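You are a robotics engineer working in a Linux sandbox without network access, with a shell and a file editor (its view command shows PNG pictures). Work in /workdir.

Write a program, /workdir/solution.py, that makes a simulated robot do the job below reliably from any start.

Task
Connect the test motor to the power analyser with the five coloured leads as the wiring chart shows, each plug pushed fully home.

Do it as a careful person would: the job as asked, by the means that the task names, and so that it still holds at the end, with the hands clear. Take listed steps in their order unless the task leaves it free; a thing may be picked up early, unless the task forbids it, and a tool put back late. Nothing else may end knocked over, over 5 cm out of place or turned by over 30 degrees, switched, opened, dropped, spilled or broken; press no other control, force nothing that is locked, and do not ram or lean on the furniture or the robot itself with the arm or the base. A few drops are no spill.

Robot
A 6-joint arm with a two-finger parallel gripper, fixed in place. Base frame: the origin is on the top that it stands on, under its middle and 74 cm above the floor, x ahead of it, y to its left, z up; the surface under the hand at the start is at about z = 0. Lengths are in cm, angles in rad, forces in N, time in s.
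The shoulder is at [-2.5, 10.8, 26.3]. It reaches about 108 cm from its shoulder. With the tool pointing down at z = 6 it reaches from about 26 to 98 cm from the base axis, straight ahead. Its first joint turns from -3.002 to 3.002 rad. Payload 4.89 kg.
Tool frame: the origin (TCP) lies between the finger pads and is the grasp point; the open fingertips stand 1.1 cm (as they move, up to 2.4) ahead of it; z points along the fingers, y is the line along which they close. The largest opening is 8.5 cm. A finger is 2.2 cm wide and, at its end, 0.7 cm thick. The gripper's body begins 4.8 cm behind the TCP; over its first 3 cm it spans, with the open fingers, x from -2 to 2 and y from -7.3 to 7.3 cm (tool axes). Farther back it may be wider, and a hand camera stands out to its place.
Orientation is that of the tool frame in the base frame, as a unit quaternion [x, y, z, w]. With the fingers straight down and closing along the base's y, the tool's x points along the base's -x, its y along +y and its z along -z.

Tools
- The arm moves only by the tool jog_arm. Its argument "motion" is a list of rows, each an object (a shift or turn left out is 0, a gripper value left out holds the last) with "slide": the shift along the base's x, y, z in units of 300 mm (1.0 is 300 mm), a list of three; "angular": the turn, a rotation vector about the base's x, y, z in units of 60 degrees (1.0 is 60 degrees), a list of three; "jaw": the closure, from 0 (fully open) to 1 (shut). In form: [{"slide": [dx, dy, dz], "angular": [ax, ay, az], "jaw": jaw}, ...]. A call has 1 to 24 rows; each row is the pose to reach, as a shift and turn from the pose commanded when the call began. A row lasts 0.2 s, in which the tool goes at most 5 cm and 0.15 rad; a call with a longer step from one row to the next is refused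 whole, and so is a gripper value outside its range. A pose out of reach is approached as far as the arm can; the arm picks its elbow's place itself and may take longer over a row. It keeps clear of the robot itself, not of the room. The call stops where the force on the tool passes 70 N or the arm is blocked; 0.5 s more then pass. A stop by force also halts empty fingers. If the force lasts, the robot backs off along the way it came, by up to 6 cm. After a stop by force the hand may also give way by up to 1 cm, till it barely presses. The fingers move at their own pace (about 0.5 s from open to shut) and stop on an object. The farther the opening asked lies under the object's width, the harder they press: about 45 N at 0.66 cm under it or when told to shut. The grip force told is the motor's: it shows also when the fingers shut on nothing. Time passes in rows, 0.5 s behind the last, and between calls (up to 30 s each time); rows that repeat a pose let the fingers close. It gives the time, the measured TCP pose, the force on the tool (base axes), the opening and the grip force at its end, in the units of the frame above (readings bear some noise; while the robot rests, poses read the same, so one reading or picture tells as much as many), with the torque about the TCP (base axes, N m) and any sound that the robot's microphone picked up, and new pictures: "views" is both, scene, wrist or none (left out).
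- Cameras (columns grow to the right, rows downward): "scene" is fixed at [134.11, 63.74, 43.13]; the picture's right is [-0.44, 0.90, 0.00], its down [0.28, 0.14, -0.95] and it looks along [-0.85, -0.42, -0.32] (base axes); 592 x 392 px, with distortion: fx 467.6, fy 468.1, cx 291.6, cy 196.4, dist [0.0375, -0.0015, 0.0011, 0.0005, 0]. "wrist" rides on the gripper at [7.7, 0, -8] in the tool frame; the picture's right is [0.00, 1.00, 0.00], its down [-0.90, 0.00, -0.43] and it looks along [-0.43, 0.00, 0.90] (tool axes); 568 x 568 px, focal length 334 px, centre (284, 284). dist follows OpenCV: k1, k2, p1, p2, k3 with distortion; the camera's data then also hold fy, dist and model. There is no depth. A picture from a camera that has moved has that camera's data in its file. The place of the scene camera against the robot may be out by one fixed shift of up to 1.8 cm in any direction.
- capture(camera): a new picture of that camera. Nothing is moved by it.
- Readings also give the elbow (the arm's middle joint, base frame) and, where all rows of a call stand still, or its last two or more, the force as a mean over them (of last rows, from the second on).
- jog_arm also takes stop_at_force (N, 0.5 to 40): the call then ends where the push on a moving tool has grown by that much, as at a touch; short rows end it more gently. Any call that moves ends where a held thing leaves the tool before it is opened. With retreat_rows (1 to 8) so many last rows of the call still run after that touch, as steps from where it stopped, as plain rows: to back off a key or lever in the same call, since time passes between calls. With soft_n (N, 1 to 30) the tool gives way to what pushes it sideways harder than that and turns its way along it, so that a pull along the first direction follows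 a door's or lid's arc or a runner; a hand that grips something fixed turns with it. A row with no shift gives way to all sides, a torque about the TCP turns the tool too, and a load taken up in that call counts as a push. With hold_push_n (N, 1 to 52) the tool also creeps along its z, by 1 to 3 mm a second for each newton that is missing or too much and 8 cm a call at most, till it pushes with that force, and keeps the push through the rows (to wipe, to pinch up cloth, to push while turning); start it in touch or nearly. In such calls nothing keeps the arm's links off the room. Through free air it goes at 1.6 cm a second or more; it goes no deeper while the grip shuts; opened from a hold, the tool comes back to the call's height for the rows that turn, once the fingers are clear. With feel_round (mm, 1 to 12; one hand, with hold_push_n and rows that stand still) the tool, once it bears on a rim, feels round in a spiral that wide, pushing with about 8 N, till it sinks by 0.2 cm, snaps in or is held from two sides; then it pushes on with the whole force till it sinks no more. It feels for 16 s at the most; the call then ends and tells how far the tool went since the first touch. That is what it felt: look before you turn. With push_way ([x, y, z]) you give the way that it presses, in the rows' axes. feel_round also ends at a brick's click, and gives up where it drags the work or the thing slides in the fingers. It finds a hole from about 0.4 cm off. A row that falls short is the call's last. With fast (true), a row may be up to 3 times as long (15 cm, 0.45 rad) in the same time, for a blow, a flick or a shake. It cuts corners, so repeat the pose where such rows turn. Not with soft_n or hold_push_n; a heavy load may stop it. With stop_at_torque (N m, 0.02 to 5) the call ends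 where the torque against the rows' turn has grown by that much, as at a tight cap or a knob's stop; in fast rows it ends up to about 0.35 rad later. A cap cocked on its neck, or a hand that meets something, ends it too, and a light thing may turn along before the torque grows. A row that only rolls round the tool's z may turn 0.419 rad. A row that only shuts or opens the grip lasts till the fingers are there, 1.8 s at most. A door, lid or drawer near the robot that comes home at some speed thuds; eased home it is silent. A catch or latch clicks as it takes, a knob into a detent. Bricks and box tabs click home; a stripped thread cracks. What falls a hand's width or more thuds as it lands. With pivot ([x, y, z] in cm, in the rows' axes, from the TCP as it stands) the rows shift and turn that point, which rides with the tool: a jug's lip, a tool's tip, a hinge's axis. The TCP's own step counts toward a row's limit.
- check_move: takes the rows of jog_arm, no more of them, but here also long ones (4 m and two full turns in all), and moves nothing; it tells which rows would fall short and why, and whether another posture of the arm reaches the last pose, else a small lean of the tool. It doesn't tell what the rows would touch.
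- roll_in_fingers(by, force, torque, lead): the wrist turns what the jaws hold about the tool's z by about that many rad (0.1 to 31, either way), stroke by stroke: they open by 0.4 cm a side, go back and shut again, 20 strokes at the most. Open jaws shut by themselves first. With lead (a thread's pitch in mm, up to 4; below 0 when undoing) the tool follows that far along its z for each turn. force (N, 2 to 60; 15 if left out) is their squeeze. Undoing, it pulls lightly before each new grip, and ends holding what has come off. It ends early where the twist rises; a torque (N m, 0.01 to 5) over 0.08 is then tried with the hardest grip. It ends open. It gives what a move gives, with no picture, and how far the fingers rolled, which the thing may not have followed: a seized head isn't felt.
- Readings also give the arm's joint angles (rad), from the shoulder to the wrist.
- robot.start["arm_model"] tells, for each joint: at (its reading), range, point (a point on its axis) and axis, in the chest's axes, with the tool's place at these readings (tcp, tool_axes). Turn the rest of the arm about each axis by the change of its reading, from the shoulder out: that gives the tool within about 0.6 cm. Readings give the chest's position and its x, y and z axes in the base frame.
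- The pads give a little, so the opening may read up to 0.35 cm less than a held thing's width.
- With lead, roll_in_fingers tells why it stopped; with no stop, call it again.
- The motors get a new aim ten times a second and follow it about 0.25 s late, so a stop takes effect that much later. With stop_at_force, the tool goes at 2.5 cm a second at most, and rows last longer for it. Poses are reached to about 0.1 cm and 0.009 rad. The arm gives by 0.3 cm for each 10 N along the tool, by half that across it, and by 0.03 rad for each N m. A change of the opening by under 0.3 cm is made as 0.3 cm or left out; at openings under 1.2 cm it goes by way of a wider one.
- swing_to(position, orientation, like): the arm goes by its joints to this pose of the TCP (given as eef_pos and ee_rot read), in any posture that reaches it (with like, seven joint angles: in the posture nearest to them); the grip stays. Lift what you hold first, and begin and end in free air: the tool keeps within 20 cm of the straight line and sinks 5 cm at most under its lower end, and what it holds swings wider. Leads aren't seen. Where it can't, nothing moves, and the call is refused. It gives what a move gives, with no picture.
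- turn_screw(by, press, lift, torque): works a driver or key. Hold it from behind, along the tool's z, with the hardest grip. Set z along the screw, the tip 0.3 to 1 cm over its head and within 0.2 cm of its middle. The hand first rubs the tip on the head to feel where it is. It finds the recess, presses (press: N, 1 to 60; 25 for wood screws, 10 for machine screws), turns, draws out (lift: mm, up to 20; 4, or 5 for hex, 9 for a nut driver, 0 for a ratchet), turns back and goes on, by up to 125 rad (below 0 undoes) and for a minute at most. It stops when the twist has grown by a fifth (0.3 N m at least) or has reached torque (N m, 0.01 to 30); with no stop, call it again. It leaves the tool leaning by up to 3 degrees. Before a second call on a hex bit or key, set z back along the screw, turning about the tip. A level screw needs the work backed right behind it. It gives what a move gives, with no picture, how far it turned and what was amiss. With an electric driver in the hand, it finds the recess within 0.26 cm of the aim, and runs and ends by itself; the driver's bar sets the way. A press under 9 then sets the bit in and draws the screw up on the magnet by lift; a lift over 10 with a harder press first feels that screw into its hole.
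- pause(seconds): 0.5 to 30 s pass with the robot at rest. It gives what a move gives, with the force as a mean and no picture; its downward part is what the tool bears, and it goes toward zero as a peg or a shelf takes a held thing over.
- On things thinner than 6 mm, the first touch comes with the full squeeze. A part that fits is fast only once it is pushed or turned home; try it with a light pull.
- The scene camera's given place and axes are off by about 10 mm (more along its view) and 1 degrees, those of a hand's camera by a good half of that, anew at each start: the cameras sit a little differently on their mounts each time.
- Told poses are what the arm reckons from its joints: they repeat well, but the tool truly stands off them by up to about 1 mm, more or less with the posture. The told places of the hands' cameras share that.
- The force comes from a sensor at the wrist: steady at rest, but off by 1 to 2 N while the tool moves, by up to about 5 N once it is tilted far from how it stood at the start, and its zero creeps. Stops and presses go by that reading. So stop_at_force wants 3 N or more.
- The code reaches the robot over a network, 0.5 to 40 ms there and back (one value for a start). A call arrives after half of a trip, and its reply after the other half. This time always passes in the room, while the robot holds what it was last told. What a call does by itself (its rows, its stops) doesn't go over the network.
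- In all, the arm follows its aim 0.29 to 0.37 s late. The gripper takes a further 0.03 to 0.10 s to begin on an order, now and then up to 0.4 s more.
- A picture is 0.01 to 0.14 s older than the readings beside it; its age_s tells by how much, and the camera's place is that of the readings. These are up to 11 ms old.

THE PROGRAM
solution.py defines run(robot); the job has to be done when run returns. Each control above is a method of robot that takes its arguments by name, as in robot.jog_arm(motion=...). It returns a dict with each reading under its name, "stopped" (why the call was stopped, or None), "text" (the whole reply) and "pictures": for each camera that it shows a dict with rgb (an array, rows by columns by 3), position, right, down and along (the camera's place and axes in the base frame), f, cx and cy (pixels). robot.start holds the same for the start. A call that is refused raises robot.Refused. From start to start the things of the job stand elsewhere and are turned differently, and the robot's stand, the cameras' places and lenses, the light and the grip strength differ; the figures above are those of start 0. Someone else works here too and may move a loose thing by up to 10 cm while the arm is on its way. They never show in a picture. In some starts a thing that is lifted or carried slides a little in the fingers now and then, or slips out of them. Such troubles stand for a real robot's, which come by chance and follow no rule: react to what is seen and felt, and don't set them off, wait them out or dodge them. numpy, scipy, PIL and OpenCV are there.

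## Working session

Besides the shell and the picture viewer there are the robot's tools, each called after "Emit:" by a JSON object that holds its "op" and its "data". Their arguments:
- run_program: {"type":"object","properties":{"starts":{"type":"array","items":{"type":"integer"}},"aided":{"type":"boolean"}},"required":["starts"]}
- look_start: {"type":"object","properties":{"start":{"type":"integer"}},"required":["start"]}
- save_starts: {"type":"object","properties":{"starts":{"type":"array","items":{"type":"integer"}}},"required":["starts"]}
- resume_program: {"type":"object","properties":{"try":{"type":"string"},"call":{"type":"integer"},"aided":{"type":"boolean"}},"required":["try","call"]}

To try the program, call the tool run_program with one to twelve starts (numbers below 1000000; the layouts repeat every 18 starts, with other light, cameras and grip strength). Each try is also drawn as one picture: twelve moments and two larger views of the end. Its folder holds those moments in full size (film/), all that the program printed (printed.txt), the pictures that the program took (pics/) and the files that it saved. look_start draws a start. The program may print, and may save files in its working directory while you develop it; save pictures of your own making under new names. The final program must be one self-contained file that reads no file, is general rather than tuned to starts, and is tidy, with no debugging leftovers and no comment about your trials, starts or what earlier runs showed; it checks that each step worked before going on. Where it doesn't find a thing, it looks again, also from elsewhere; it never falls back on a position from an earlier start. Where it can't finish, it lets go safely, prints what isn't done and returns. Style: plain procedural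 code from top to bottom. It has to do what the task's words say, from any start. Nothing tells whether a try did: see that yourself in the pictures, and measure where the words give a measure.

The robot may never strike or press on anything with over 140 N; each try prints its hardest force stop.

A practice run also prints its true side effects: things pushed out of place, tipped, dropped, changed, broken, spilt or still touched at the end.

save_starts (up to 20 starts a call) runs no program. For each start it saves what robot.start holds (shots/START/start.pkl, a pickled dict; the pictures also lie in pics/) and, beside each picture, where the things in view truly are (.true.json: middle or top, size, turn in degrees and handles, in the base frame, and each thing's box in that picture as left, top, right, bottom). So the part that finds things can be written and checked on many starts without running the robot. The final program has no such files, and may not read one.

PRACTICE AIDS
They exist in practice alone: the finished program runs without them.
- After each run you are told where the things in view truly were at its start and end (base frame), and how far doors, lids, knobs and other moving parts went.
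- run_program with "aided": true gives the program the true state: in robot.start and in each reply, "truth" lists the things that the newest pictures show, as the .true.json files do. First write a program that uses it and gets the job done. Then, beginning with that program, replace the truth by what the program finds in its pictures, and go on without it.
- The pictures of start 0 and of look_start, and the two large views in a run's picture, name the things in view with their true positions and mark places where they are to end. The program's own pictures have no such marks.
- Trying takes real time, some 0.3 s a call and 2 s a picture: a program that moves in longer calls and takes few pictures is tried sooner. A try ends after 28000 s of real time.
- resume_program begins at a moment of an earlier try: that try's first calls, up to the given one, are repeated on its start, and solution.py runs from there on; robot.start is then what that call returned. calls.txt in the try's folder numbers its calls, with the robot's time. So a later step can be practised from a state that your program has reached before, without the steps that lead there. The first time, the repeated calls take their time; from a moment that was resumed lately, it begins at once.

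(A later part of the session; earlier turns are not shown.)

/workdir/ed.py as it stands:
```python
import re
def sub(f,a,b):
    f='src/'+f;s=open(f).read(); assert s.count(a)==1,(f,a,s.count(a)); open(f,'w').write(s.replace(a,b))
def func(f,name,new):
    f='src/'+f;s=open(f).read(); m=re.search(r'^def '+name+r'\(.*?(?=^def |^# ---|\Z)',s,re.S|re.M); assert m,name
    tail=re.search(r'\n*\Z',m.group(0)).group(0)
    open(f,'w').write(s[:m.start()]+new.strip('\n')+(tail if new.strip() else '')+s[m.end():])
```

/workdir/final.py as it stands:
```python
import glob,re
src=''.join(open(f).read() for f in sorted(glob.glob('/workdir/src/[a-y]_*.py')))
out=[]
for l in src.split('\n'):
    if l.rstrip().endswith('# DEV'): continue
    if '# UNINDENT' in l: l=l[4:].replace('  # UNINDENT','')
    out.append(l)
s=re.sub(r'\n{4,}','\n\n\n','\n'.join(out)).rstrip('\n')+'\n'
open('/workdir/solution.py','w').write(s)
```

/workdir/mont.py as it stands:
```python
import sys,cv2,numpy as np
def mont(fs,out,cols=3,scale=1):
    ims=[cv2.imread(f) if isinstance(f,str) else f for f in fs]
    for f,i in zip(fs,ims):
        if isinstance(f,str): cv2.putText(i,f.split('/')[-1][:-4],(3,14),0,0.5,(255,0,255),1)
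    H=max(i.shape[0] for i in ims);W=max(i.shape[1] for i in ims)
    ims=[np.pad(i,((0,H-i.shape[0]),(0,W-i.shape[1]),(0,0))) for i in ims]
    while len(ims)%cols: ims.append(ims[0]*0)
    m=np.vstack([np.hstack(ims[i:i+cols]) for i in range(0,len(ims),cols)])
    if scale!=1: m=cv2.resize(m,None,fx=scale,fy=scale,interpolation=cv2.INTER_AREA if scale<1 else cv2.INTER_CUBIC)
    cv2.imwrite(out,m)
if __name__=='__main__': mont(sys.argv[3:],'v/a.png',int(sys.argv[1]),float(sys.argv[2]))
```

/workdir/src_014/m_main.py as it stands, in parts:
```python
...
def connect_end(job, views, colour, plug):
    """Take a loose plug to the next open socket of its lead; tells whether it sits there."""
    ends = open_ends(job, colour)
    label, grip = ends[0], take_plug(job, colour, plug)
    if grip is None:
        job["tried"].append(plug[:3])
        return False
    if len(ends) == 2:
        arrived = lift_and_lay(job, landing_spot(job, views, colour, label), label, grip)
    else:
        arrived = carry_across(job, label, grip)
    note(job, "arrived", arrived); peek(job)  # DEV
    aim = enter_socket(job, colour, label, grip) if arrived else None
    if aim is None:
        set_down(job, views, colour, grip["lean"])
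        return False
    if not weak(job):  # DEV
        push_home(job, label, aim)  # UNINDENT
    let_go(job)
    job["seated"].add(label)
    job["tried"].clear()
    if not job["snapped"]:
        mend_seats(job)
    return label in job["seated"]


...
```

```bash
cd /workdir && python3 - <<'E'
from ed import *
sub('m_main.py','''    if grip is None:
        job["tried"].append(plug[:3])
        return False
''','''    job["tried"].append(plug[:3])
    if grip is None:
        return False
''')
E
python3 final.py; python3 -m py_compile solution.py; diff final_014.py solution.py; cp solution.py final_017.py; rm -rf src_017; cp -r src src_017; md5sum solution.py
```

```text
1058a1059
>     job["tried"].append(plug[:3])
1060d1060
<         job["tried"].append(plug[:3])
3ed54c3e409c52fa75f162029ffa30f1  solution.py
```

Emit:
{"op": "run_program", "data": {"starts": [1017,1018,1019,1020,1021,1022,1023,1024,1025]}}

```text
start 1017: the program ran to its end; ended at 700 s after 239 calls; force stops 0; side effects: none; picture: runs/017_start1017/film.png
truly, at the start (base frame, cm): yellow lead middle [79.7, -37.7, 0.3]; yellow plug middle [70.5, -29.0, 0.6], turned 33.0 degrees; yellow plug middle [75.5, -25.7, 0.6], turned 33.0 degrees; green lead middle [30.1, -48.0, 0.2]; green plug middle [32.3, -35.5, 0.6], turned -24.0 degrees; green plug middle [37.8, -37.9, 0.6], turned -24.0 degrees; red lead middle [57.5, -39.4, 0.3]; red plug middle [53.7, -27.3, 0.6], turned 4.0 degrees; red plug middle [59.6, -26.9, 0.6], turned 4.0 degrees; blue lead middle [89.0, -28.0, 0.3]; blue plug middle [92.2, -15.7, 0.6], turned -28.0 degrees; blue plug middle [97.5, -18.6, 0.6], turned -28.0 degrees; black lead middle [47.5, -33.1, 0.3]; black plug middle [38.8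, -23.9, 0.6], turned 30.0 degrees; black plug middle [44.0, -20.9, 0.6], turned 30.0 degrees; wiring chart middle [72.4, 14.8, 20.8], turned 4.0 degrees
truly, at the end (base frame, cm): yellow lead middle [56.9, -25.8, 3.6]; yellow plug middle [40.3, -18.2, 4.6], turned 1.0 degrees; yellow plug middle [73.5, -18.2, 4.6], turned 0.0 degrees; green lead middle [60.5, -25.8, 3.2]; green plug middle [43.9, -18.2, 4.6], turned 0.0 degrees; green plug middle [77.1, -18.2, 4.6], turned 0.0 degrees; red lead middle [64.1, -25.1, 2.9]; red plug middle [80.7, -18.2, 4.6], turned 180.0 degrees; red plug middle [47.5, -18.2, 4.6], turned 0.0 degrees; blue lead middle [60.4, -27.4, 2.6]; blue plug middle [69.9, -18.2, 4.6], turned 0.0 degrees; blue plug middle [51.1, -18.2, 4.6], turned 0.0 degrees; black lead middle [60.7, -29.9, 3.2]; black plug middle [66.3, -18.2, 4.6], turned -180.0 degrees; black plug middle [54.7, -18.2, 4.6], turned 0.0 degrees; wiring chart middle [72.4, 14.8, 20.8], turned 4.0 degrees
All ten plugs are home.

start 1018: the program ran to its end; ended at 585 s after 200 calls; force stops 0; side effects: none; picture: runs/017_start1018/film.png
truly, at the start (base frame, cm): yellow lead middle [40.8, 42.2, 0.3]; yellow plug middle [48.1, 31.8, 0.6], turned -158.0 degrees; yellow plug middle [42.5, 29.7, 0.6], turned -156.0 degrees; green lead middle [79.9, 42.6, 0.3]; green plug middle [85.4, 31.2, 0.6], turned -168.0 degrees; green plug middle [79.5, 30.0, 0.6], turned -168.0 degrees; red lead middle [63.9, 43.3, 0.3]; red plug middle [65.4, 30.8, 0.6], turned 173.0 degrees; red plug middle [59.4, 31.5, 0.6], turned 173.0 degrees; blue lead middle [31.7, 46.8, 0.4]; blue plug middle [41.6, 38.5, 0.7], turned -143.0 degrees; blue plug middle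 [35.6, 34.9, 0.6], turned -149.0 degrees; black lead middle [76.8, 50.9, 0.4]; black plug middle [73.8, 38.6, 0.7], turned 155.0 degrees; black plug middle [68.5, 41.3, 0.6], turned 153.0 degrees; wiring chart middle [61.9, -12.6, 20.8], turned 179.0 degrees
truly, at the end (base frame, cm): yellow lead middle [63.0, 30.5, 5.0]; yellow plug middle [46.5, 23.2, 4.6], turned 180.0 degrees; yellow plug middle [79.7, 23.2, 4.6], turned 0.0 degrees; green lead middle [59.6, 30.6, 2.9]; green plug middle [76.1, 23.2, 4.6], turned -179.0 degrees; green plug middle [42.9, 23.2, 4.6], turned 179.0 degrees; red lead middle [56.0, 30.5, 3.0]; red plug middle [72.5, 23.2, 4.6], turned -179.0 degrees; red plug middle [39.3, 23.2, 4.6], turned 180.0 degrees; blue lead middle [59.9, 34.4, 2.5]; blue plug middle [68.9, 23.2, 4.6], turned -180.0 degrees; blue plug middle [50.1, 23.2, 4.6], turned 180.0 degrees; black lead middle [60.3, 34.7, 3.7]; black plug middle [53.7, 23.2, 4.6], turned 180.0 degrees; black plug middle [65.3, 23.2, 4.6], turned 0.0 degrees; wiring chart middle [61.9, -12.6, 20.8], turned 179.0 degrees
All ten plugs are home.

start 1019: the program ran to its end; ended at 570 s after 192 calls; force stops 0; side effects: none; picture: runs/017_start1019/film.png
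truly, at the start (base frame, cm): yellow lead middle [36.5, 34.3, 0.3]; yellow plug middle [41.4, 22.7, 0.6], turned -171.0 degrees; yellow plug middle [35.4, 21.7, 0.6], turned -171.0 degrees; green lead middle [68.3, 37.4, 0.3]; green plug middle [77.1, 28.3, 0.6], turned -150.0 degrees; green plug middle [72.0, 25.2, 0.6], turned -150.0 degrees; red lead middle [56.8, 32.8, 0.3]; red plug middle [52.7, 20.6, 0.6], turned 147.0 degrees; red plug middle [47.9, 24.1, 0.6], turned 152.0 degrees; blue lead middle [15.6, 29.3, 0.3]; blue plug middle [22.8, 19.0, 0.6], turned -159.0 degrees; blue plug middle [17.3, 16.8, 0.6], turned -159.0 degrees; black lead middle [60.0, 36.5, 0.4]; black plug middle [66.0, 25.3, 0.6], turned -165.0 degrees; black plug middle [60.2, 23.7, 0.7], turned -165.0 degrees; wiring chart middle [43.4, -17.1, 20.8], turned 175.0 degrees
truly, at the end (base frame, cm): yellow lead middle [53.0, 20.4, 2.9]; yellow plug middle [69.7, 13.2, 4.6], turned -180.0 degrees; yellow plug middle [36.5, 13.2, 4.6], turned 180.0 degrees; green lead middle [49.6, 20.3, 3.5]; green plug middle [32.9, 13.2, 4.6], turned 180.0 degrees; green plug middle [66.1, 13.2, 4.6], turned 37.0 degrees; red lead middle [45.8, 20.6, 3.1]; red plug middle [62.5, 13.2, 4.6], turned -180.0 degrees; red plug middle [29.3, 13.2, 4.6], turned 180.0 degrees; blue lead middle [49.9, 24.3, 3.1]; blue plug middle [40.1, 13.2, 4.6], turned 180.0 degrees; blue plug middle [58.9, 13.2, 4.6], turned 0.0 degrees; black lead middle [50.3, 24.0, 3.1]; black plug middle [43.7, 13.2, 4.6], turned 180.0 degrees; black plug middle [55.3, 13.2, 4.6], turned 32.0 degrees; wiring chart middle [43.4, -17.1, 20.8], turned 175.0 degrees
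All ten plugs are home.

start 1020: the program ran to its end; ended at 635 s after 217 calls; force stops 0; side effects: none; picture: runs/017_start1020/film.png
truly, at the start (base frame, cm): yellow lead middle [50.8, 34.6, 0.3]; yellow plug middle [54.1, 22.3, 0.6], turned -179.0 degrees; yellow plug middle [48.1, 22.2, 0.6], turned -179.0 degrees; green lead middle [86.2, 36.6, 0.3]; green plug middle [91.7, 25.3, 0.6], turned -168.0 degrees; green plug middle [85.8, 24.0, 0.6], turned -168.0 degrees; red lead middle [63.5, 35.1, 0.3]; red plug middle [63.9, 22.5, 0.6], turned 168.0 degrees; red plug middle [58.0, 23.8, 0.6], turned 168.0 degrees; blue lead middle [37.2, 35.1, 0.3]; blue plug middle [35.3, 22.6, 0.6], turned 158.0 degrees; blue plug middle [29.8, 24.9, 0.6], turned 158.0 degrees; black lead middle [80.3, 32.1, 0.3]; black plug middle [80.8, 19.1, 0.6], turned 146.0 degrees; black plug middle [75.8, 22.4, 0.6], turned 146.0 degrees
truly, at the end (base frame, cm): yellow lead middle [62.9, 20.4, 3.3]; yellow plug middle [79.7, 13.2, 4.6], turned -180.0 degrees; yellow plug middle [46.5, 13.2, 4.6], turned 180.0 degrees; green lead middle [59.5, 20.4, 3.5]; green plug middle [42.9, 13.2, 4.6], turned 180.0 degrees; green plug middle [76.1, 13.2, 4.6], turned 1.0 degrees; red lead middle [55.8, 20.7, 3.1]; red plug middle [72.5, 13.2, 4.6], turned -180.0 degrees; red plug middle [39.3, 13.2, 4.6], turned 180.0 degrees; blue lead middle [59.5, 24.5, 2.7]; blue plug middle [68.9, 13.2, 4.6], turned -180.0 degrees; blue plug middle [50.1, 13.2, 4.6], turned 180.0 degrees; black lead middle [61.2, 24.4, 2.3]; black plug middle [53.7, 13.2, 4.6], turned 180.0 degrees; black plug middle [65.3, 13.2, 4.6], turned 0.0 degrees; wiring chart middle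 [59.1, -20.2, 20.8], turned 178.0 degrees
All ten plugs are home.

start 1021: the program ran to its end; ended at 577 s after 194 calls; force stops 0; side effects: none; picture: runs/017_start1021/film.png
truly, at the start (base frame, cm): yellow lead middle [50.0, 33.6, 0.3]; yellow plug middle [51.6, 21.1, 0.6], turned 174.0 degrees; yellow plug middle [45.6, 21.7, 0.6], turned 174.0 degrees; green lead middle [89.4, 22.5, 0.3]; green plug middle [92.8, 10.3, 0.6], turned -178.0 degrees; green plug middle [86.8, 10.1, 0.6], turned -178.0 degrees; red lead middle [62.0, 28.0, 0.3]; red plug middle [62.4, 15.4, 0.6], turned 168.0 degrees; red plug middle [56.5, 16.6, 0.6], turned 168.0 degrees; blue lead middle [33.4, 28.0, 0.3]; blue plug middle [30.1, 15.8, 0.6], turned 151.0 degrees; blue plug middle [24.8, 18.7, 0.6], turned 151.0 degrees; black lead middle [75.1, 36.7, 0.3]; black plug middle [75.2, 24.0, 0.6], turned 167.0 degrees; black plug middle [69.4, 25.4, 0.6], turned 167.0 degrees
truly, at the end (base frame, cm): yellow lead middle [63.1, 20.4, 2.9]; yellow plug middle [79.7, 13.2, 4.6], turned -180.0 degrees; yellow plug middle [46.5, 13.2, 4.6], turned 180.0 degrees; green lead middle [59.6, 20.4, 3.5]; green plug middle [42.9, 13.2, 4.6], turned 180.0 degrees; green plug middle [76.1, 13.2, 4.6], turned 43.0 degrees; red lead middle [55.8, 20.6, 3.0]; red plug middle [72.5, 13.2, 4.6], turned -180.0 degrees; red plug middle [39.3, 13.2, 4.6], turned 180.0 degrees; blue lead middle [59.3, 24.4, 2.6]; blue plug middle [68.9, 13.2, 4.6], turned -180.0 degrees; blue plug middle [50.1, 13.2, 4.6], turned 180.0 degrees; black lead middle [59.6, 25.0, 2.3]; black plug middle [65.3, 13.2, 4.6], turned -180.0 degrees; black plug middle [53.7, 13.2, 4.6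], turned -180.0 degrees; wiring chart middle [62.2, -17.8, 20.8], turned 175.0 degrees
All ten plugs are home.

start 1022: the program ran to its end; ended at 668 s after 210 calls; force stops 0; side effects: none; picture: runs/017_start1022/film.png
truly, at the start (base frame, cm): yellow lead middle [42.1, 47.3, 0.3]; yellow plug middle [44.0, 35.5, 0.6], turned 177.0 degrees; yellow plug middle [39.6, 34.6, 0.6], turned 175.0 degrees; green lead middle [84.9, 45.6, 0.3]; green plug middle [80.2, 33.9, 0.6], turned 144.0 degrees; green plug middle [75.3, 37.4, 0.6], turned 144.0 degrees; red lead middle [50.2, 45.9, 0.3]; red plug middle [57.4, 35.5, 0.6], turned -159.0 degrees; red plug middle [51.8, 33.5, 0.6], turned -160.0 degrees; blue lead middle [26.4, 41.7, 0.3]; blue plug middle [34.4, 31.9, 0.6], turned -155.0 degrees; blue plug middle [28.9, 29.3, 0.6], turned -155.0 degrees; black lead middle [70.3, 38.6, 0.3]; black plug middle [74.4, 26.6, 0.6], turned -175.0 degrees; black plug middle [68.4, 26.1, 0.6], turned -175.0 degrees
truly, at the end (base frame, cm): yellow lead middle [58.1, 30.2, 3.1]; yellow plug middle [41.5, 23.2, 4.6], turned 180.0 degrees; yellow plug middle [74.7, 23.2, 4.6], turned -7.0 degrees; green lead middle [54.5, 29.0, 3.8]; green plug middle [37.9, 23.2, 4.6], turned 179.0 degrees; green plug middle [71.1, 23.2, 4.6], turned -179.0 degrees; red lead middle [50.8, 29.3, 2.9]; red plug middle [34.3, 23.2, 4.6], turned 180.0 degrees; red plug middle [67.5, 23.2, 4.6], turned 0.0 degrees; blue lead middle [54.5, 34.3, 2.3]; blue plug middle [63.9, 23.2, 4.6], turned -180.0 degrees; blue plug middle [45.1, 23.2, 4.6], turned 180.0 degrees; black lead middle [54.1, 34.5, 3.6]; black plug middle [60.3, 23.2, 4.6], turned -179.0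 degrees; black plug middle [48.7, 23.2, 4.6], turned 0.0 degrees; wiring chart middle [57.3, -10.7, 20.8], turned -173.0 degrees
All ten plugs are home.

start 1023: the program ran to its end; ended at 673 s after 214 calls; force stops 0; side effects: none; picture: runs/017_start1023/film.png
truly, at the start (base frame, cm): yellow lead middle [34.8, 34.2, 0.3]; yellow plug middle [40.1, 22.8, 0.6], turned -169.0 degrees; yellow plug middle [34.2, 21.6, 0.6], turned -169.0 degrees; green lead middle [69.3, 46.8, 0.3]; green plug middle [69.3, 34.1, 0.6], turned 167.0 degrees; green plug middle [63.4, 35.5, 0.7], turned 164.0 degrees; red lead middle [54.8, 40.1, 0.4]; red plug middle [51.2, 28.0, 0.6], turned 152.0 degrees; red plug middle [46.0, 31.0, 0.6], turned 150.0 degrees; blue lead middle [14.5, 37.2, 0.3]; blue plug middle [22.2, 27.2, 0.6], turned -156.0 degrees; blue plug middle [16.8, 24.7, 0.6], turned -156.0 degrees; black lead middle [63.0, 36.9, 0.4]; black plug middle [67.3, 25.3, 0.6], turned -172.0 degrees; black plug middle [61.4, 24.2, 0.6], turned -179.0 degrees
truly, at the end (base frame, cm): yellow lead middle [53.3, 24.3, 4.9]; yellow plug middle [69.7, 18.2, 4.6], turned 0.0 degrees; yellow plug middle [36.5, 18.2, 4.6], turned 0.0 degrees; green lead middle [49.8, 25.2, 3.8]; green plug middle [32.9, 18.2, 4.6], turned 179.0 degrees; green plug middle [66.1, 18.2, 4.6], turned -9.0 degrees; red lead middle [46.1, 25.6, 3.7]; red plug middle [29.3, 18.2, 4.6], turned 180.0 degrees; red plug middle [62.5, 18.2, 4.6], turned 0.0 degrees; blue lead middle [50.5, 29.2, 4.4]; blue plug middle [40.1, 18.2, 4.6], turned 180.0 degrees; blue plug middle [58.9, 18.2, 4.6], turned 0.0 degrees; black lead middle [50.8, 29.1, 3.5]; black plug middle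 [55.3, 18.2, 4.6], turned 180.0 degrees; black plug middle [43.7, 18.2, 4.6], turned 0.0 degrees; wiring chart middle [42.9, -16.5, 20.8], turned 177.0 degrees
All ten plugs are home.

start 1024: the program ran to its end; ended at 828 s after 267 calls; force stops 0; side effects: none; picture: runs/017_start1024/film.png
truly, at the start (base frame, cm): yellow lead middle [40.7, 30.1, 0.3]; yellow plug middle [42.6, 17.6, 0.6], turned 175.0 degrees; yellow plug middle [36.6, 18.1, 0.6], turned 175.0 degrees; green lead middle [78.3, 28.6, 0.3]; green plug middle [80.8, 16.2, 0.6], turned 178.0 degrees; green plug middle [74.8, 16.4, 0.6], turned 178.0 degrees; red lead middle [52.1, 34.6, 0.3]; red plug middle [55.2, 22.3, 0.6], turned -180.0 degrees; red plug middle [49.2, 22.3, 0.6], turned -180.0 degrees; blue lead middle [29.5, 30.9, 0.3]; blue plug middle [30.4, 18.3, 0.6], turned 170.0 degrees; blue plug middle [24.5, 19.3, 0.6], turned 170.0 degrees; black lead middle [69.8, 30.3, 0.3]; black plug middle [70.2, 17.6, 0.6], turned 169.0 degrees; black plug middle [64.4, 18.8, 0.6], turned 169.0 degrees; wiring chart middle [50.2, -20.7, 20.8], turned 175.0 degrees
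truly, at the end (base frame, cm): yellow lead middle [58.1, 20.6, 3.6]; yellow plug middle [41.5, 13.2, 4.6], turned -1.0 degrees; yellow plug middle [74.7, 13.2, 4.6], turned -180.0 degrees; green lead middle [54.6, 20.6, 3.2]; green plug middle [71.1, 13.2, 4.6], turned -180.0 degrees; green plug middle [37.9, 13.2, 4.6], turned 180.0 degrees; red lead middle [50.3, 20.1, 3.1]; red plug middle [34.3, 13.2, 4.6], turned 180.0 degrees; red plug middle [67.5, 13.2, 4.6], turned 0.0 degrees; blue lead middle [54.5, 24.3, 2.3]; blue plug middle [63.9, 13.2, 4.6], turned -180.0 degrees; blue plug middle [45.1, 13.2, 4.6], turned 180.0 degrees; black lead middle [54.6, 24.9, 3.6]; black plug middle [48.7, 13.2, 4.6], turned 0.0 degrees; black plug middle [60.3, 13.2, 4.6], turned -180.0 degrees; wiring chart middle [50.2, -20.7, 20.8], turned 175.0 degrees
All ten plugs are home.

start 1025: the program ran to its end; ended at 702 s after 217 calls; force stops 0; side effects: none; picture: runs/017_start1025/film.png
truly, at the start (base frame, cm): yellow lead middle [41.7, 35.7, 0.3]; yellow plug middle [46.5, 24.1, 0.6], turned -171.0 degrees; yellow plug middle [40.6, 23.1, 0.6], turned -171.0 degrees; green lead middle [87.7, 24.0, 0.3]; green plug middle [88.0, 11.4, 0.6], turned 168.0 degrees; green plug middle [82.1, 12.7, 0.6], turned 168.0 degrees; red lead middle [59.6, 37.2, 0.4]; red plug middle [57.6, 24.7, 0.6], turned 160.0 degrees; red plug middle [52.1, 27.0, 0.6], turned 156.0 degrees; blue lead middle [15.2, 21.4, 0.3]; blue plug middle [22.7, 11.2, 0.6], turned -157.0 degrees; blue plug middle [17.2, 8.9, 0.6], turned -157.0 degrees; black lead middle [67.4, 35.6, 0.4]; black plug middle [73.3, 24.3, 0.6], turned -166.0 degrees; black plug middle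 [67.5, 22.9, 0.6], turned -168.0 degrees
truly, at the end (base frame, cm): yellow lead middle [57.8, 20.1, 3.4]; yellow plug middle [41.5, 13.2, 4.6], turned 180.0 degrees; yellow plug middle [74.7, 13.2, 4.6], turned 0.0 degrees; green lead middle [54.5, 20.6, 2.9]; green plug middle [71.1, 13.2, 4.6], turned -179.0 degrees; green plug middle [37.9, 13.2, 4.6], turned 180.0 degrees; red lead middle [50.9, 19.8, 2.9]; red plug middle [34.3, 13.2, 4.6], turned 180.0 degrees; red plug middle [67.5, 13.2, 4.6], turned 0.0 degrees; blue lead middle [51.3, 19.7, 4.3]; blue plug middle [45.1, 13.2, 4.6], turned 180.0 degrees; blue plug middle [63.9, 13.2, 4.6], turned -179.0 degrees; black lead middle [54.8, 24.5, 3.3]; black plug middle [48.7, 13.2, 4.6], turned 180.0 degrees; black plug middle [60.3, 13.2, 4.6], turned -134.0 degrees; wiring chart middle [46.5, -19.2, 20.8], turned 177.0 degrees
All ten plugs are home.
```

Emit:
{"op": "run_program", "data": {"starts": [2016,2017,2018,2019,2020,2021,2022,2023,2024]}}

```text
start 2016: the program ran to its end; ended at 562 s after 191 calls; force stops 0; side effects: none; picture: runs/018_start2016/film.png
truly, at the start (base frame, cm): yellow lead middle [46.6, 40.7, 0.3]; yellow plug middle [49.8, 28.5, 0.6], turned -179.0 degrees; yellow plug middle [43.8, 28.4, 0.6], turned -179.0 degrees; green lead middle [79.6, 39.8, 0.4]; green plug middle [86.6, 29.0, 0.6], turned -158.0 degrees; green plug middle [81.2, 27.6, 0.6], turned -162.0 degrees; red lead middle [55.2, 40.6, 0.3]; red plug middle [62.3, 30.1, 0.6], turned -159.0 degrees; red plug middle [56.7, 28.0, 0.6], turned -159.0 degrees; blue lead middle [31.8, 36.6, 0.3]; blue plug middle [33.1, 24.0, 0.6], turned 172.0 degrees; blue plug middle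 [27.2, 24.8, 0.6], turned 172.0 degrees; black lead middle [76.9, 40.7, 0.5]; black plug middle [74.1, 28.1, 0.7], turned 154.0 degrees; black plug middle [68.8, 31.4, 0.6], turned 155.0 degrees
truly, at the end (base frame, cm): yellow lead middle [63.2, 25.2, 3.6]; yellow plug middle [46.5, 18.2, 4.6], turned 180.0 degrees; yellow plug middle [79.7, 18.2, 4.6], turned -1.0 degrees; green lead middle [59.7, 25.2, 3.8]; green plug middle [42.9, 18.2, 4.6], turned 180.0 degrees; green plug middle [76.1, 18.2, 4.6], turned 1.0 degrees; red lead middle [55.9, 25.8, 3.3]; red plug middle [72.5, 18.2, 4.6], turned -180.0 degrees; red plug middle [39.3, 18.2, 4.6], turned 179.0 degrees; blue lead middle [60.1, 29.2, 3.1]; blue plug middle [50.1, 18.2, 4.6], turned 180.0 degrees; blue plug middle [68.9, 18.2, 4.6], turned 0.0 degrees; black lead middle [59.5, 30.0, 2.4]; black plug middle [65.3, 18.2, 4.6], turned -180.0 degrees; black plug middle [53.7, 18.2, 4.6], turned 180.0 degrees; wiring chart middle [63.6, -14.4, 20.8], turned 177.0 degrees
All ten plugs are home.

start 2017: the program ran to its end; ended at 722 s after 226 calls; force stops 0; side effects: none; picture: runs/018_start2017/film.png
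truly, at the start (base frame, cm): yellow lead middle [47.2, 38.2, 0.4]; yellow plug middle [46.0, 25.6, 0.6], turned 165.0 degrees; yellow plug middle [41.9, 27.1, 0.6], turned 167.0 degrees; green lead middle [83.1, 33.2, 0.3]; green plug middle [86.4, 20.9, 0.6], turned -179.0 degrees; green plug middle [80.4, 20.8, 0.6], turned -179.0 degrees; red lead middle [53.3, 40.7, 0.4]; red plug middle [58.7, 28.3, 0.6], turned -165.0 degrees; red plug middle [52.8, 29.3, 0.6], turned -164.0 degrees; blue lead middle [20.0, 35.5, 0.3]; blue plug middle [23.8, 23.5, 0.6], turned -176.0 degrees; blue plug middle [17.8, 23.0, 0.6], turned -176.0 degrees; black lead middle [71.7, 34.6, 0.3]; black plug middle [71.9, 21.9, 0.6], turned 167.0 degrees; black plug middle [66.0, 23.2, 0.6], turned 167.0 degrees; wiring chart middle [45.7, -14.0, 20.8], turned 167.0 degrees
truly, at the end (base frame, cm): yellow lead middle [58.1, 23.4, 4.1]; yellow plug middle [74.7, 18.2, 4.6], turned 1.0 degrees; yellow plug middle [41.5, 18.2, 4.6], turned -1.0 degrees; green lead middle [54.4, 25.2, 3.7]; green plug middle [37.9, 18.2, 4.6], turned 180.0 degrees; green plug middle [71.1, 18.2, 4.6], turned 1.0 degrees; red lead middle [50.9, 25.4, 2.6]; red plug middle [67.5, 18.2, 4.6], turned -179.0 degrees; red plug middle [34.3, 18.2, 4.6], turned 179.0 degrees; blue lead middle [54.6, 27.6, 2.6]; blue plug middle [45.1, 18.2, 4.6], turned 180.0 degrees; blue plug middle [63.9, 18.2, 4.6], turned -180.0 degrees; black lead middle [52.5, 29.8, 2.8]; black plug middle [60.3, 18.2, 4.6], turned -173.0 degrees; black plug middle [48.7, 18.2, 4.6], turned 180.0 degrees; wiring chart middle [45.7, -14.0, 20.8], turned 167.0 degrees
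All ten plugs are home.

start 2018: the program ran to its end; ended at 585 s after 202 calls; force stops 0; side effects: none; picture: runs/018_start2018/film.png
truly, at the start (base frame, cm): yellow lead middle [42.3, 41.6, 0.3]; yellow plug middle [48.4, 30.6, 0.6], turned -165.0 degrees; yellow plug middle [42.6, 29.0, 0.6], turned -165.0 degrees; green lead middle [84.8, 49.4, 0.1]; green plug middle [85.4, 36.8, 0.6], turned 169.0 degrees; green plug middle [79.5, 38.0, 0.7], turned 169.0 degrees; red lead middle [53.4, 37.3, 0.3]; red plug middle [60.2, 26.6, 0.6], turned -161.0 degrees; red plug middle [54.5, 24.7, 0.6], turned -161.0 degrees; blue lead middle [30.5, 30.1, 0.3]; blue plug middle [27.5, 17.8, 0.6], turned 153.0 degrees; blue plug middle [22.2, 20.6, 0.6], turned 153.0 degrees; black lead middle [77.6, 39.4, 0.3]; black plug middle [79.1, 26.5, 0.6], turned 149.0 degrees; black plug middle [74.0, 29.6, 0.6], turned 149.0 degrees
truly, at the end (base frame, cm): yellow lead middle [63.1, 25.0, 3.1]; yellow plug middle [46.5, 18.2, 4.6], turned 180.0 degrees; yellow plug middle [79.7, 18.2, 4.6], turned 0.0 degrees; green lead middle [59.5, 25.8, 3.5]; green plug middle [76.1, 18.2, 4.6], turned -180.0 degrees; green plug middle [42.9, 18.2, 4.6], turned 180.0 degrees; red lead middle [55.9, 25.5, 3.0]; red plug middle [72.5, 18.2, 4.6], turned -180.0 degrees; red plug middle [39.3, 18.2, 4.6], turned 180.0 degrees; blue lead middle [59.9, 29.1, 3.1]; blue plug middle [50.1, 18.2, 4.6], turned 180.0 degrees; blue plug middle [68.9, 18.2, 4.6], turned 0.0 degrees; black lead middle [56.2, 28.9, 2.3]; black plug middle [65.3, 18.2, 4.6], turned -180.0 degrees; black plug middle [53.7, 18.2, 4.6], turned 180.0 degrees; wiring chart middle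 [62.1, -15.9, 20.8], turned 179.0 degrees
All ten plugs are home.

start 2019: the program ran to its end; ended at 685 s after 226 calls; force stops 0; side effects: none; picture: runs/018_start2019/film.png
truly, at the start (base frame, cm): yellow lead middle [38.3, 38.9, 0.3]; yellow plug middle [45.9, 28.8, 0.6], turned -157.0 degrees; yellow plug middle [40.3, 26.4, 0.6], turned -157.0 degrees; green lead middle [91.4, 32.4, 0.3]; green plug middle [89.1, 20.0, 0.6], turned 156.0 degrees; green plug middle [83.6, 22.4, 0.6], turned 156.0 degrees; red lead middle [56.0, 48.1, 0.3]; red plug middle [53.8, 35.6, 0.6], turned 156.0 degrees; red plug middle [48.3, 38.0, 0.6], turned 156.0 degrees; blue lead middle [22.8, 34.1, 0.3]; blue plug middle [25.1, 21.7, 0.6], turned 176.0 degrees; blue plug middle [19.1, 22.0, 0.6], turned 176.0 degrees; black lead middle [68.7, 40.0, 0.3]; black plug middle [75.3, 29.2, 0.6], turned -162.0 degrees; black plug middle [69.6, 27.3, 0.6], turned -162.0 degrees; wiring chart middle [50.0, -11.4, 20.8], turned 178.0 degrees
truly, at the end (base frame, cm): yellow lead middle [57.8, 30.5, 4.4]; yellow plug middle [74.7, 23.2, 4.6], turned -173.0 degrees; yellow plug middle [41.5, 23.2, 4.6], turned 0.0 degrees; green lead middle [54.5, 30.6, 3.1]; green plug middle [71.1, 23.2, 4.6], turned -179.0 degrees; green plug middle [37.9, 23.2, 4.6], turned 179.0 degrees; red lead middle [50.6, 30.7, 3.2]; red plug middle [67.5, 23.2, 4.6], turned -180.0 degrees; red plug middle [34.3, 23.2, 4.6], turned 180.0 degrees; blue lead middle [54.8, 34.4, 2.4]; blue plug middle [63.9, 23.2, 4.6], turned -180.0 degrees; blue plug middle [45.1, 23.2, 4.6], turned 180.0 degrees; black lead middle [55.3, 34.8, 3.6]; black plug middle [48.7, 23.2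, 4.6], turned 180.0 degrees; black plug middle [60.3, 23.2, 4.6], turned 0.0 degrees; wiring chart middle [50.0, -11.4, 20.8], turned 178.0 degrees
All ten plugs are home.

start 2020: the program ran to its end; ended at 649 s after 206 calls; force stops 0; side effects: none; picture: runs/018_start2020/film.png
truly, at the start (base frame, cm): yellow lead middle [46.7, 38.5, 1.7]; yellow plug middle [51.9, 28.0, 0.7], turned 50.0 degrees; yellow plug middle [47.4, 25.8, 0.6], turned 6.0 degrees; green lead middle [88.4, 40.9, 0.3]; green plug middle [92.0, 28.7, 0.6], turned -177.0 degrees; green plug middle [86.0, 28.4, 0.6], turned -177.0 degrees; red lead middle [64.3, 39.6, 0.5]; red plug middle [62.2, 26.1, 0.6], turned 163.0 degrees; red plug middle [57.6, 30.3, 0.6], turned 165.0 degrees; blue lead middle [45.0, 33.7, 0.4]; blue plug middle [40.2, 22.0, 0.6], turned 145.0 degrees; blue plug middle [35.4, 25.5, 0.6], turned 143.0 degrees; black lead middle [68.2, 40.3, 0.4]; black plug middle [76.1, 30.8, 0.6], turned -153.0 degrees; black plug middle [71.2, 27.9, 0.6], turned -156.0 degrees; wiring chart middle [51.7, -14.6, 20.8], turned 175.0 degrees
truly, at the end (base frame, cm): yellow lead middle [63.1, 25.6, 3.2]; yellow plug middle [46.5, 18.2, 4.6], turned -1.0 degrees; yellow plug middle [79.7, 18.2, 4.6], turned 1.0 degrees; green lead middle [59.5, 25.6, 3.1]; green plug middle [76.1, 18.2, 4.6], turned -180.0 degrees; green plug middle [42.9, 18.2, 4.6], turned 180.0 degrees; red lead middle [56.1, 25.0, 3.4]; red plug middle [39.3, 18.2, 4.6], turned 180.0 degrees; red plug middle [72.5, 18.2, 4.6], turned 0.0 degrees; blue lead middle [61.4, 27.8, 5.8]; blue plug middle [68.9, 18.2, 4.6], turned -180.0 degrees; blue plug middle [50.1,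 18.2, 4.6], turned 0.0 degrees; black lead middle [59.9, 29.9, 3.4]; black plug middle [53.7, 18.2, 4.6], turned -180.0 degrees; black plug middle [65.3, 18.2, 4.6], turned 0.0 degrees; wiring chart middle [51.7, -14.6, 20.8], turned 175.0 degrees
All ten plugs are home.

start 2021: the program ran to its end; ended at 570 s after 198 calls; force stops 0; side effects: none; picture: runs/018_start2021/film.png
truly, at the start (base frame, cm): yellow lead middle [43.8, 35.0, 0.3]; yellow plug middle [46.9, 22.7, 0.6], turned -180.0 degrees; yellow plug middle [40.9, 22.7, 0.6], turned -180.0 degrees; green lead middle [83.3, 31.5, 0.3]; green plug middle [89.6, 20.6, 0.6], turned -166.0 degrees; green plug middle [83.9, 18.8, 0.6], turned -163.0 degrees; red lead middle [53.2, 29.8, 0.3]; red plug middle [60.1, 19.2, 0.6], turned -160.0 degrees; red plug middle [54.4, 17.2, 0.6], turned -160.0 degrees; blue lead middle [25.7, 28.3, 0.3]; blue plug middle [30.1, 16.5, 0.6], turned -174.0 degrees; blue plug middle [24.2, 15.8, 0.6], turned -173.0 degrees; black lead middle [79.5, 34.7, 0.4]; black plug middle [75.8, 22.6, 0.7], turned 153.0 degrees; black plug middle [70.7, 25.6, 0.6], turned 149.0 degrees
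truly, at the end (base frame, cm): yellow lead middle [63.1, 20.4, 2.9]; yellow plug middle [79.7, 13.2, 4.6], turned -180.0 degrees; yellow plug middle [46.5, 13.2, 4.6], turned 180.0 degrees; green lead middle [59.5, 20.6, 3.1]; green plug middle [76.1, 13.2, 4.6], turned -180.0 degrees; green plug middle [42.9, 13.2, 4.6], turned 180.0 degrees; red lead middle [55.9, 20.4, 2.8]; red plug middle [72.5, 13.2, 4.6], turned -180.0 degrees; red plug middle [39.3, 13.2, 4.6], turned 180.0 degrees; blue lead middle [60.1, 24.2, 3.5]; blue plug middle [50.1, 13.2, 4.6], turned 180.0 degrees; blue plug middle [68.9, 13.2, 4.6], turned 0.0 degrees; black lead middle [59.6, 25.1, 2.6]; black plug middle [65.3, 13.2, 4.6], turned -180.0 degrees; black plug middle [53.7, 13.2, 4.6], turned -164.0 degrees; wiring chart middle [63.4, -18.2, 20.8], turned 180.0 degrees
All ten plugs are home.

start 2022: the program ran to its end; ended at 642 s after 208 calls; force stops 0; side effects: none; picture: runs/018_start2022/film.png
truly, at the start (base frame, cm): yellow lead middle [77.9, -39.8, 0.3]; yellow plug middle [71.3, -29.0, 0.6], turned 18.0 degrees; yellow plug middle [77.0, -27.2, 0.6], turned 18.0 degrees; green lead middle [44.6, -47.9, 0.2]; green plug middle [40.2, -36.0, 0.7], turned 7.0 degrees; green plug middle [46.2, -35.4, 0.6], turned 7.0 degrees; red lead middle [59.2, -34.8, 0.3]; red plug middle [55.2, -22.8, 0.6], turned 5.0 degrees; red plug middle [61.2, -22.3, 0.6], turned 5.0 degrees; blue lead middle [89.0, -39.0, 0.3]; blue plug middle [86.0, -26.8, 0.6], turned 0.0 degrees; blue plug middle [92.0, -26.8, 0.6], turned 0.0 degrees; black lead middle [40.4, -35.0, 0.3]; black plug middle [41.3, -22.4, 0.6], turned -18.0 degrees; black plug middle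 [47.0, -24.2, 0.6], turned -18.0 degrees
truly, at the end (base frame, cm): yellow lead middle [56.7, -24.9, 3.7]; yellow plug middle [40.3, -18.2, 4.6], turned 0.0 degrees; yellow plug middle [73.5, -18.2, 4.6], turned 0.0 degrees; green lead middle [60.6, -25.6, 3.2]; green plug middle [43.9, -18.2, 4.6], turned 1.0 degrees; green plug middle [77.1, -18.2, 4.6], turned -1.0 degrees; red lead middle [64.1, -25.4, 2.8]; red plug middle [47.5, -18.2, 4.6], turned 0.0 degrees; red plug middle [80.7, -18.2, 4.6], turned 0.0 degrees; blue lead middle [60.6, -29.4, 2.4]; blue plug middle [51.1, -18.2, 4.6], turned 0.0 degrees; blue plug middle [69.9, -18.2, 4.6], turned 0.0 degrees; black lead middle [58.0, -29.2, 3.3]; black plug middle [54.7, -18.2, 4.6], turned -3.0 degrees; black plug middle [66.3, -18.2, 4.6], turned -1.0 degrees; wiring chart middle [58.6, 15.5, 20.8], turned 0.0 degrees
All ten plugs are home.

start 2023: the program ran to its end; ended at 557 s after 190 calls; force stops 0; side effects: none; picture: runs/018_start2023/film.png
truly, at the start (base frame, cm): yellow lead middle [39.9, 38.0, 0.3]; yellow plug middle [40.9, 25.4, 0.6], turned 171.0 degrees; yellow plug middle [35.0, 26.3, 0.6], turned 171.0 degrees; green lead middle [81.6, 30.1, 0.3]; green plug middle [77.2, 18.2, 0.6], turned 146.0 degrees; green plug middle [72.2, 21.6, 0.6], turned 146.0 degrees; red lead middle [48.6, 40.0, 0.3]; red plug middle [52.1, 27.9, 0.6], turned -178.0 degrees; red plug middle [46.1, 27.6, 0.6], turned -178.0 degrees; blue lead middle [20.3, 25.2, 0.3]; blue plug middle [16.7, 13.1, 0.6], turned 150.0 degrees; blue plug middle [11.5, 16.2, 0.6], turned 150.0 degrees; black lead middle [69.1, 42.8, 0.3]; black plug middle [66.0, 30.6, 0.6],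 turned 152.0 degrees; black plug middle [60.7, 33.4, 0.6], turned 152.0 degrees
truly, at the end (base frame, cm): yellow lead middle [53.0, 25.2, 2.6]; yellow plug middle [69.7, 18.2, 4.6], turned -180.0 degrees; yellow plug middle [36.5, 18.2, 4.6], turned 180.0 degrees; green lead middle [49.5, 25.4, 3.7]; green plug middle [32.9, 18.2, 4.6], turned 179.0 degrees; green plug middle [66.1, 18.2, 4.6], turned 1.0 degrees; red lead middle [46.2, 24.8, 3.2]; red plug middle [29.3, 18.2, 4.6], turned 180.0 degrees; red plug middle [62.5, 18.2, 4.6], turned 0.0 degrees; blue lead middle [49.3, 29.4, 2.6]; blue plug middle [58.9, 18.2, 4.6], turned 180.0 degrees; blue plug middle [40.1, 18.2, 4.6], turned 180.0 degrees; black lead middle [49.5, 30.0, 2.4]; black plug middle [55.3, 18.2, 4.6], turned -180.0 degrees; black plug middle [43.7, 18.2, 4.6], turned 180.0 degrees; wiring chart middle [56.3, -13.2, 20.8], turned 179.0 degrees
All ten plugs are home.

start 2024: the program ran to its end; ended at 649 s after 208 calls; force stops 0; side effects: none; picture: runs/018_start2024/film.png
truly, at the start (base frame, cm): yellow lead middle [40.2, 31.4, 0.3]; yellow plug middle [46.1, 21.5, 0.6], turned -148.0 degrees; yellow plug middle [41.0, 18.3, 0.6], turned -148.0 degrees; green lead middle [88.1, 29.8, 0.3]; green plug middle [89.7, 17.2, 0.6], turned 173.0 degrees; green plug middle [83.7, 17.9, 0.6], turned 173.0 degrees; red lead middle [51.3, 29.6, 0.3]; red plug middle [57.9, 18.8, 0.6], turned -163.0 degrees; red plug middle [52.2, 17.0, 0.6], turned -163.0 degrees; blue lead middle [34.0, 38.9, 0.3]; blue plug middle [36.0, 26.4, 0.6], turned 175.0 degrees; blue plug middle [30.0, 26.9, 0.6], turned 175.0 degrees; black lead middle [62.4, 30.9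, 0.3]; black plug middle [68.1, 19.6, 0.6], turned -167.0 degrees; black plug middle [62.3, 18.2, 0.6], turned -167.0 degrees
truly, at the end (base frame, cm): yellow lead middle [58.1, 20.3, 3.5]; yellow plug middle [41.5, 13.2, 4.6], turned -1.0 degrees; yellow plug middle [74.7, 13.2, 4.6], turned -180.0 degrees; green lead middle [54.8, 18.8, 3.5]; green plug middle [37.9, 13.2, 4.6], turned 180.0 degrees; green plug middle [71.1, 13.2, 4.6], turned -180.0 degrees; red lead middle [51.0, 20.5, 3.0]; red plug middle [67.5, 13.2, 4.6], turned -180.0 degrees; red plug middle [34.3, 13.2, 4.6], turned 179.0 degrees; blue lead middle [54.7, 24.3, 2.1]; blue plug middle [63.9, 13.2, 4.6], turned -180.0 degrees; blue plug middle [45.1, 13.2, 4.6], turned 180.0 degrees; black lead middle [55.0, 24.9, 3.6]; black plug middle [48.7, 13.2, 4.6], turned 180.0 degrees; black plug middle [60.3, 13.2, 4.6], turned 0.0 degrees; wiring chart middle [55.4, -20.6, 20.8], turned -176.0 degrees
All ten plugs are home.
```

```bash
cd /workdir && md5sum solution.py final_017.py runs/018_start2024/solution.py && grep -cE "note\(|peek|DEV|pickle|open\(|truth" solution.py; python3 - <<'E'
import glob,cv2,numpy as np,json
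from mont import mont
ims=[]
for d in sorted(glob.glob('runs/01[78]_*')):
    fs=sorted(glob.glob(d+'/pics/*_wrist.png'))
    im=cv2.imread(sorted(glob.glob(d+'/film/*.png'))[-1])
    im=cv2.resize(im,(444,294),interpolation=cv2.INTER_AREA);cv2.putText(im,d[-4:],(3,288),0,0.7,(255,0,255),2);ims.append(im)
mont(ims,'v/a.png',4,0.9)
ims=[]
for d in ('runs/018_start2024','runs/018_start2022'):
    for f in sorted(glob.glob(d+'/pics/*_wrist.png'))[-2:]:
        ims.append(cv2.imread(f)[60:330][::-1,::-1].copy())
mont(ims,'v/b.png',2,1)
E
```

```text
3ed54c3e409c52fa75f162029ffa30f1  solution.py
3ed54c3e409c52fa75f162029ffa30f1  final_017.py
3ed54c3e409c52fa75f162029ffa30f1  runs/018_start2024/solution.py
0
```

View /workdir/v/a.png

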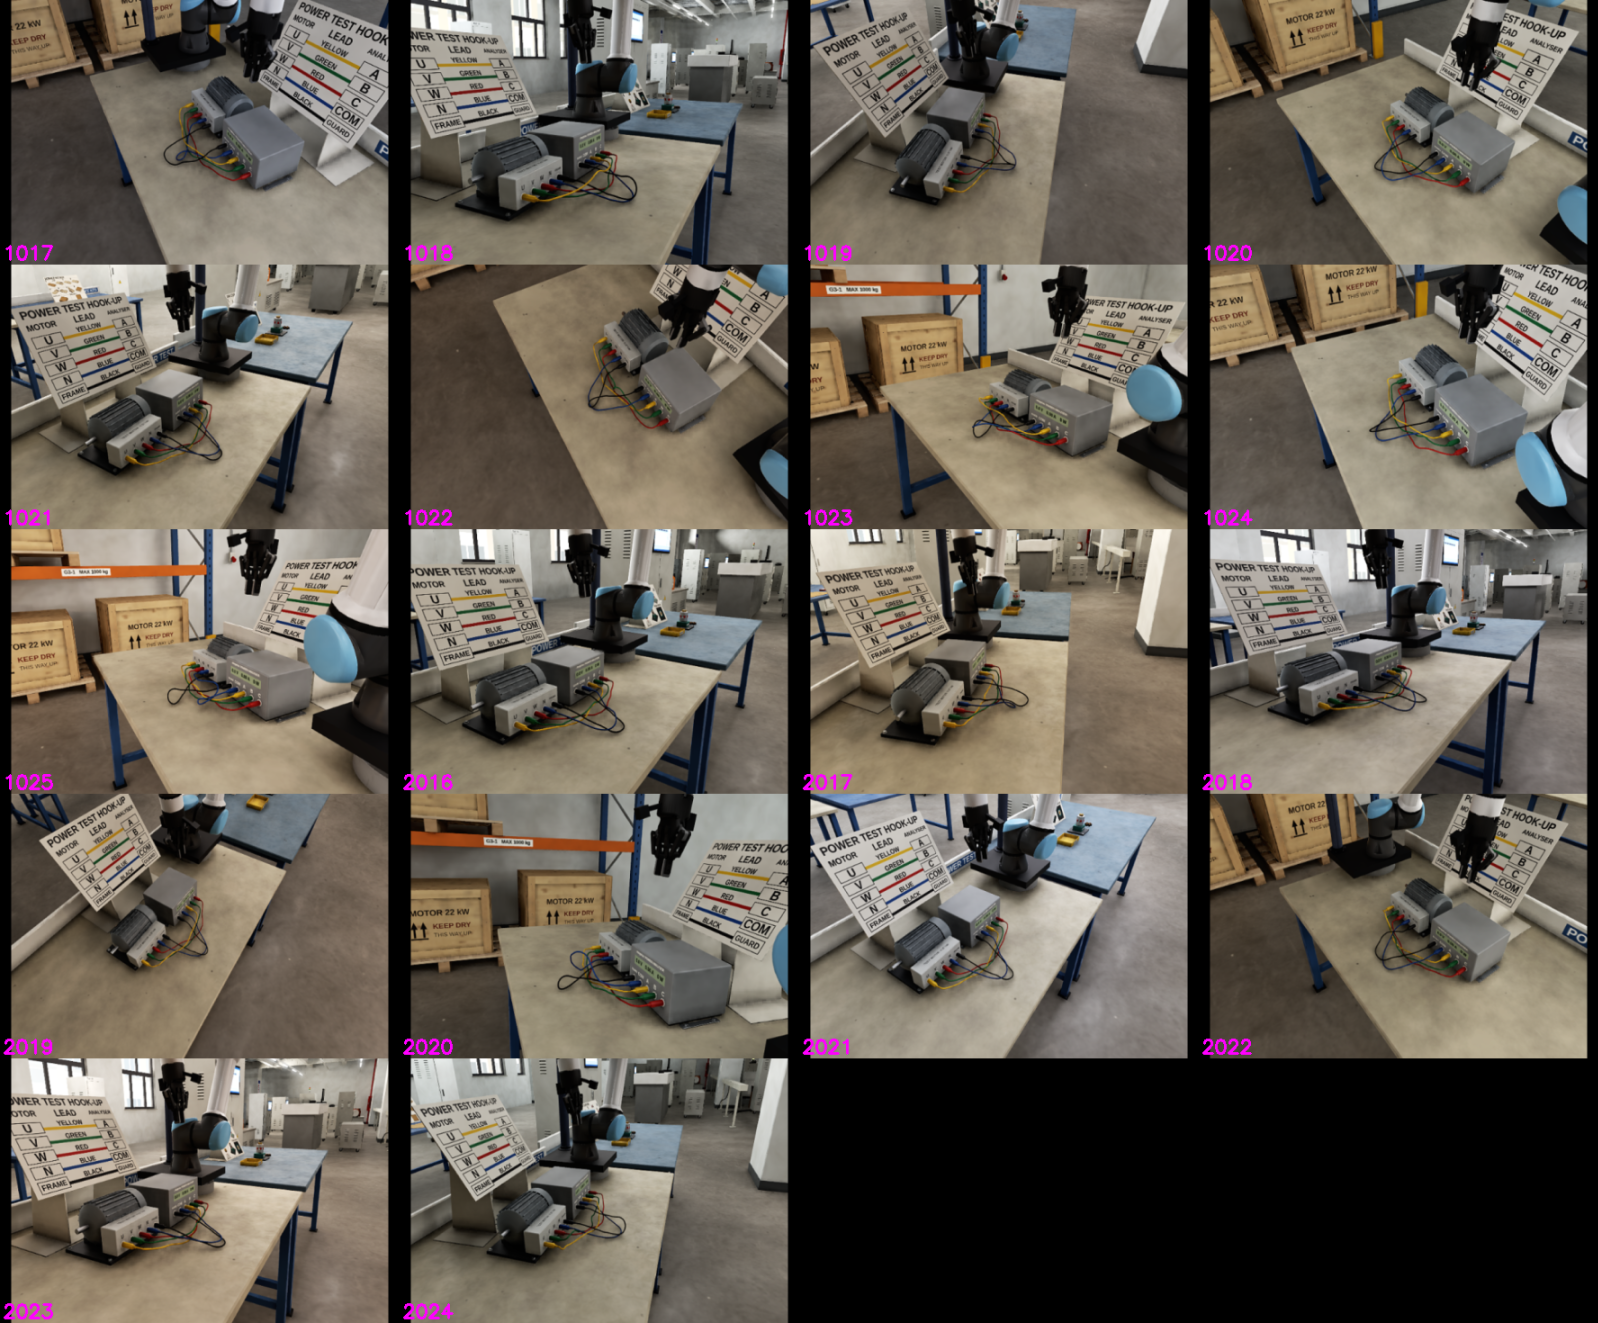

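View /workdir/v/b.png

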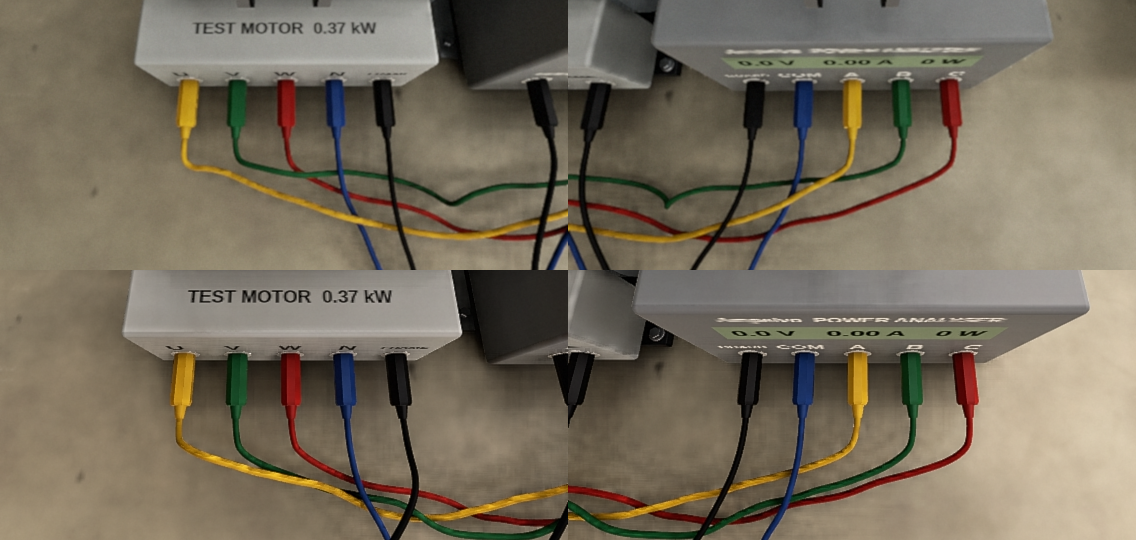

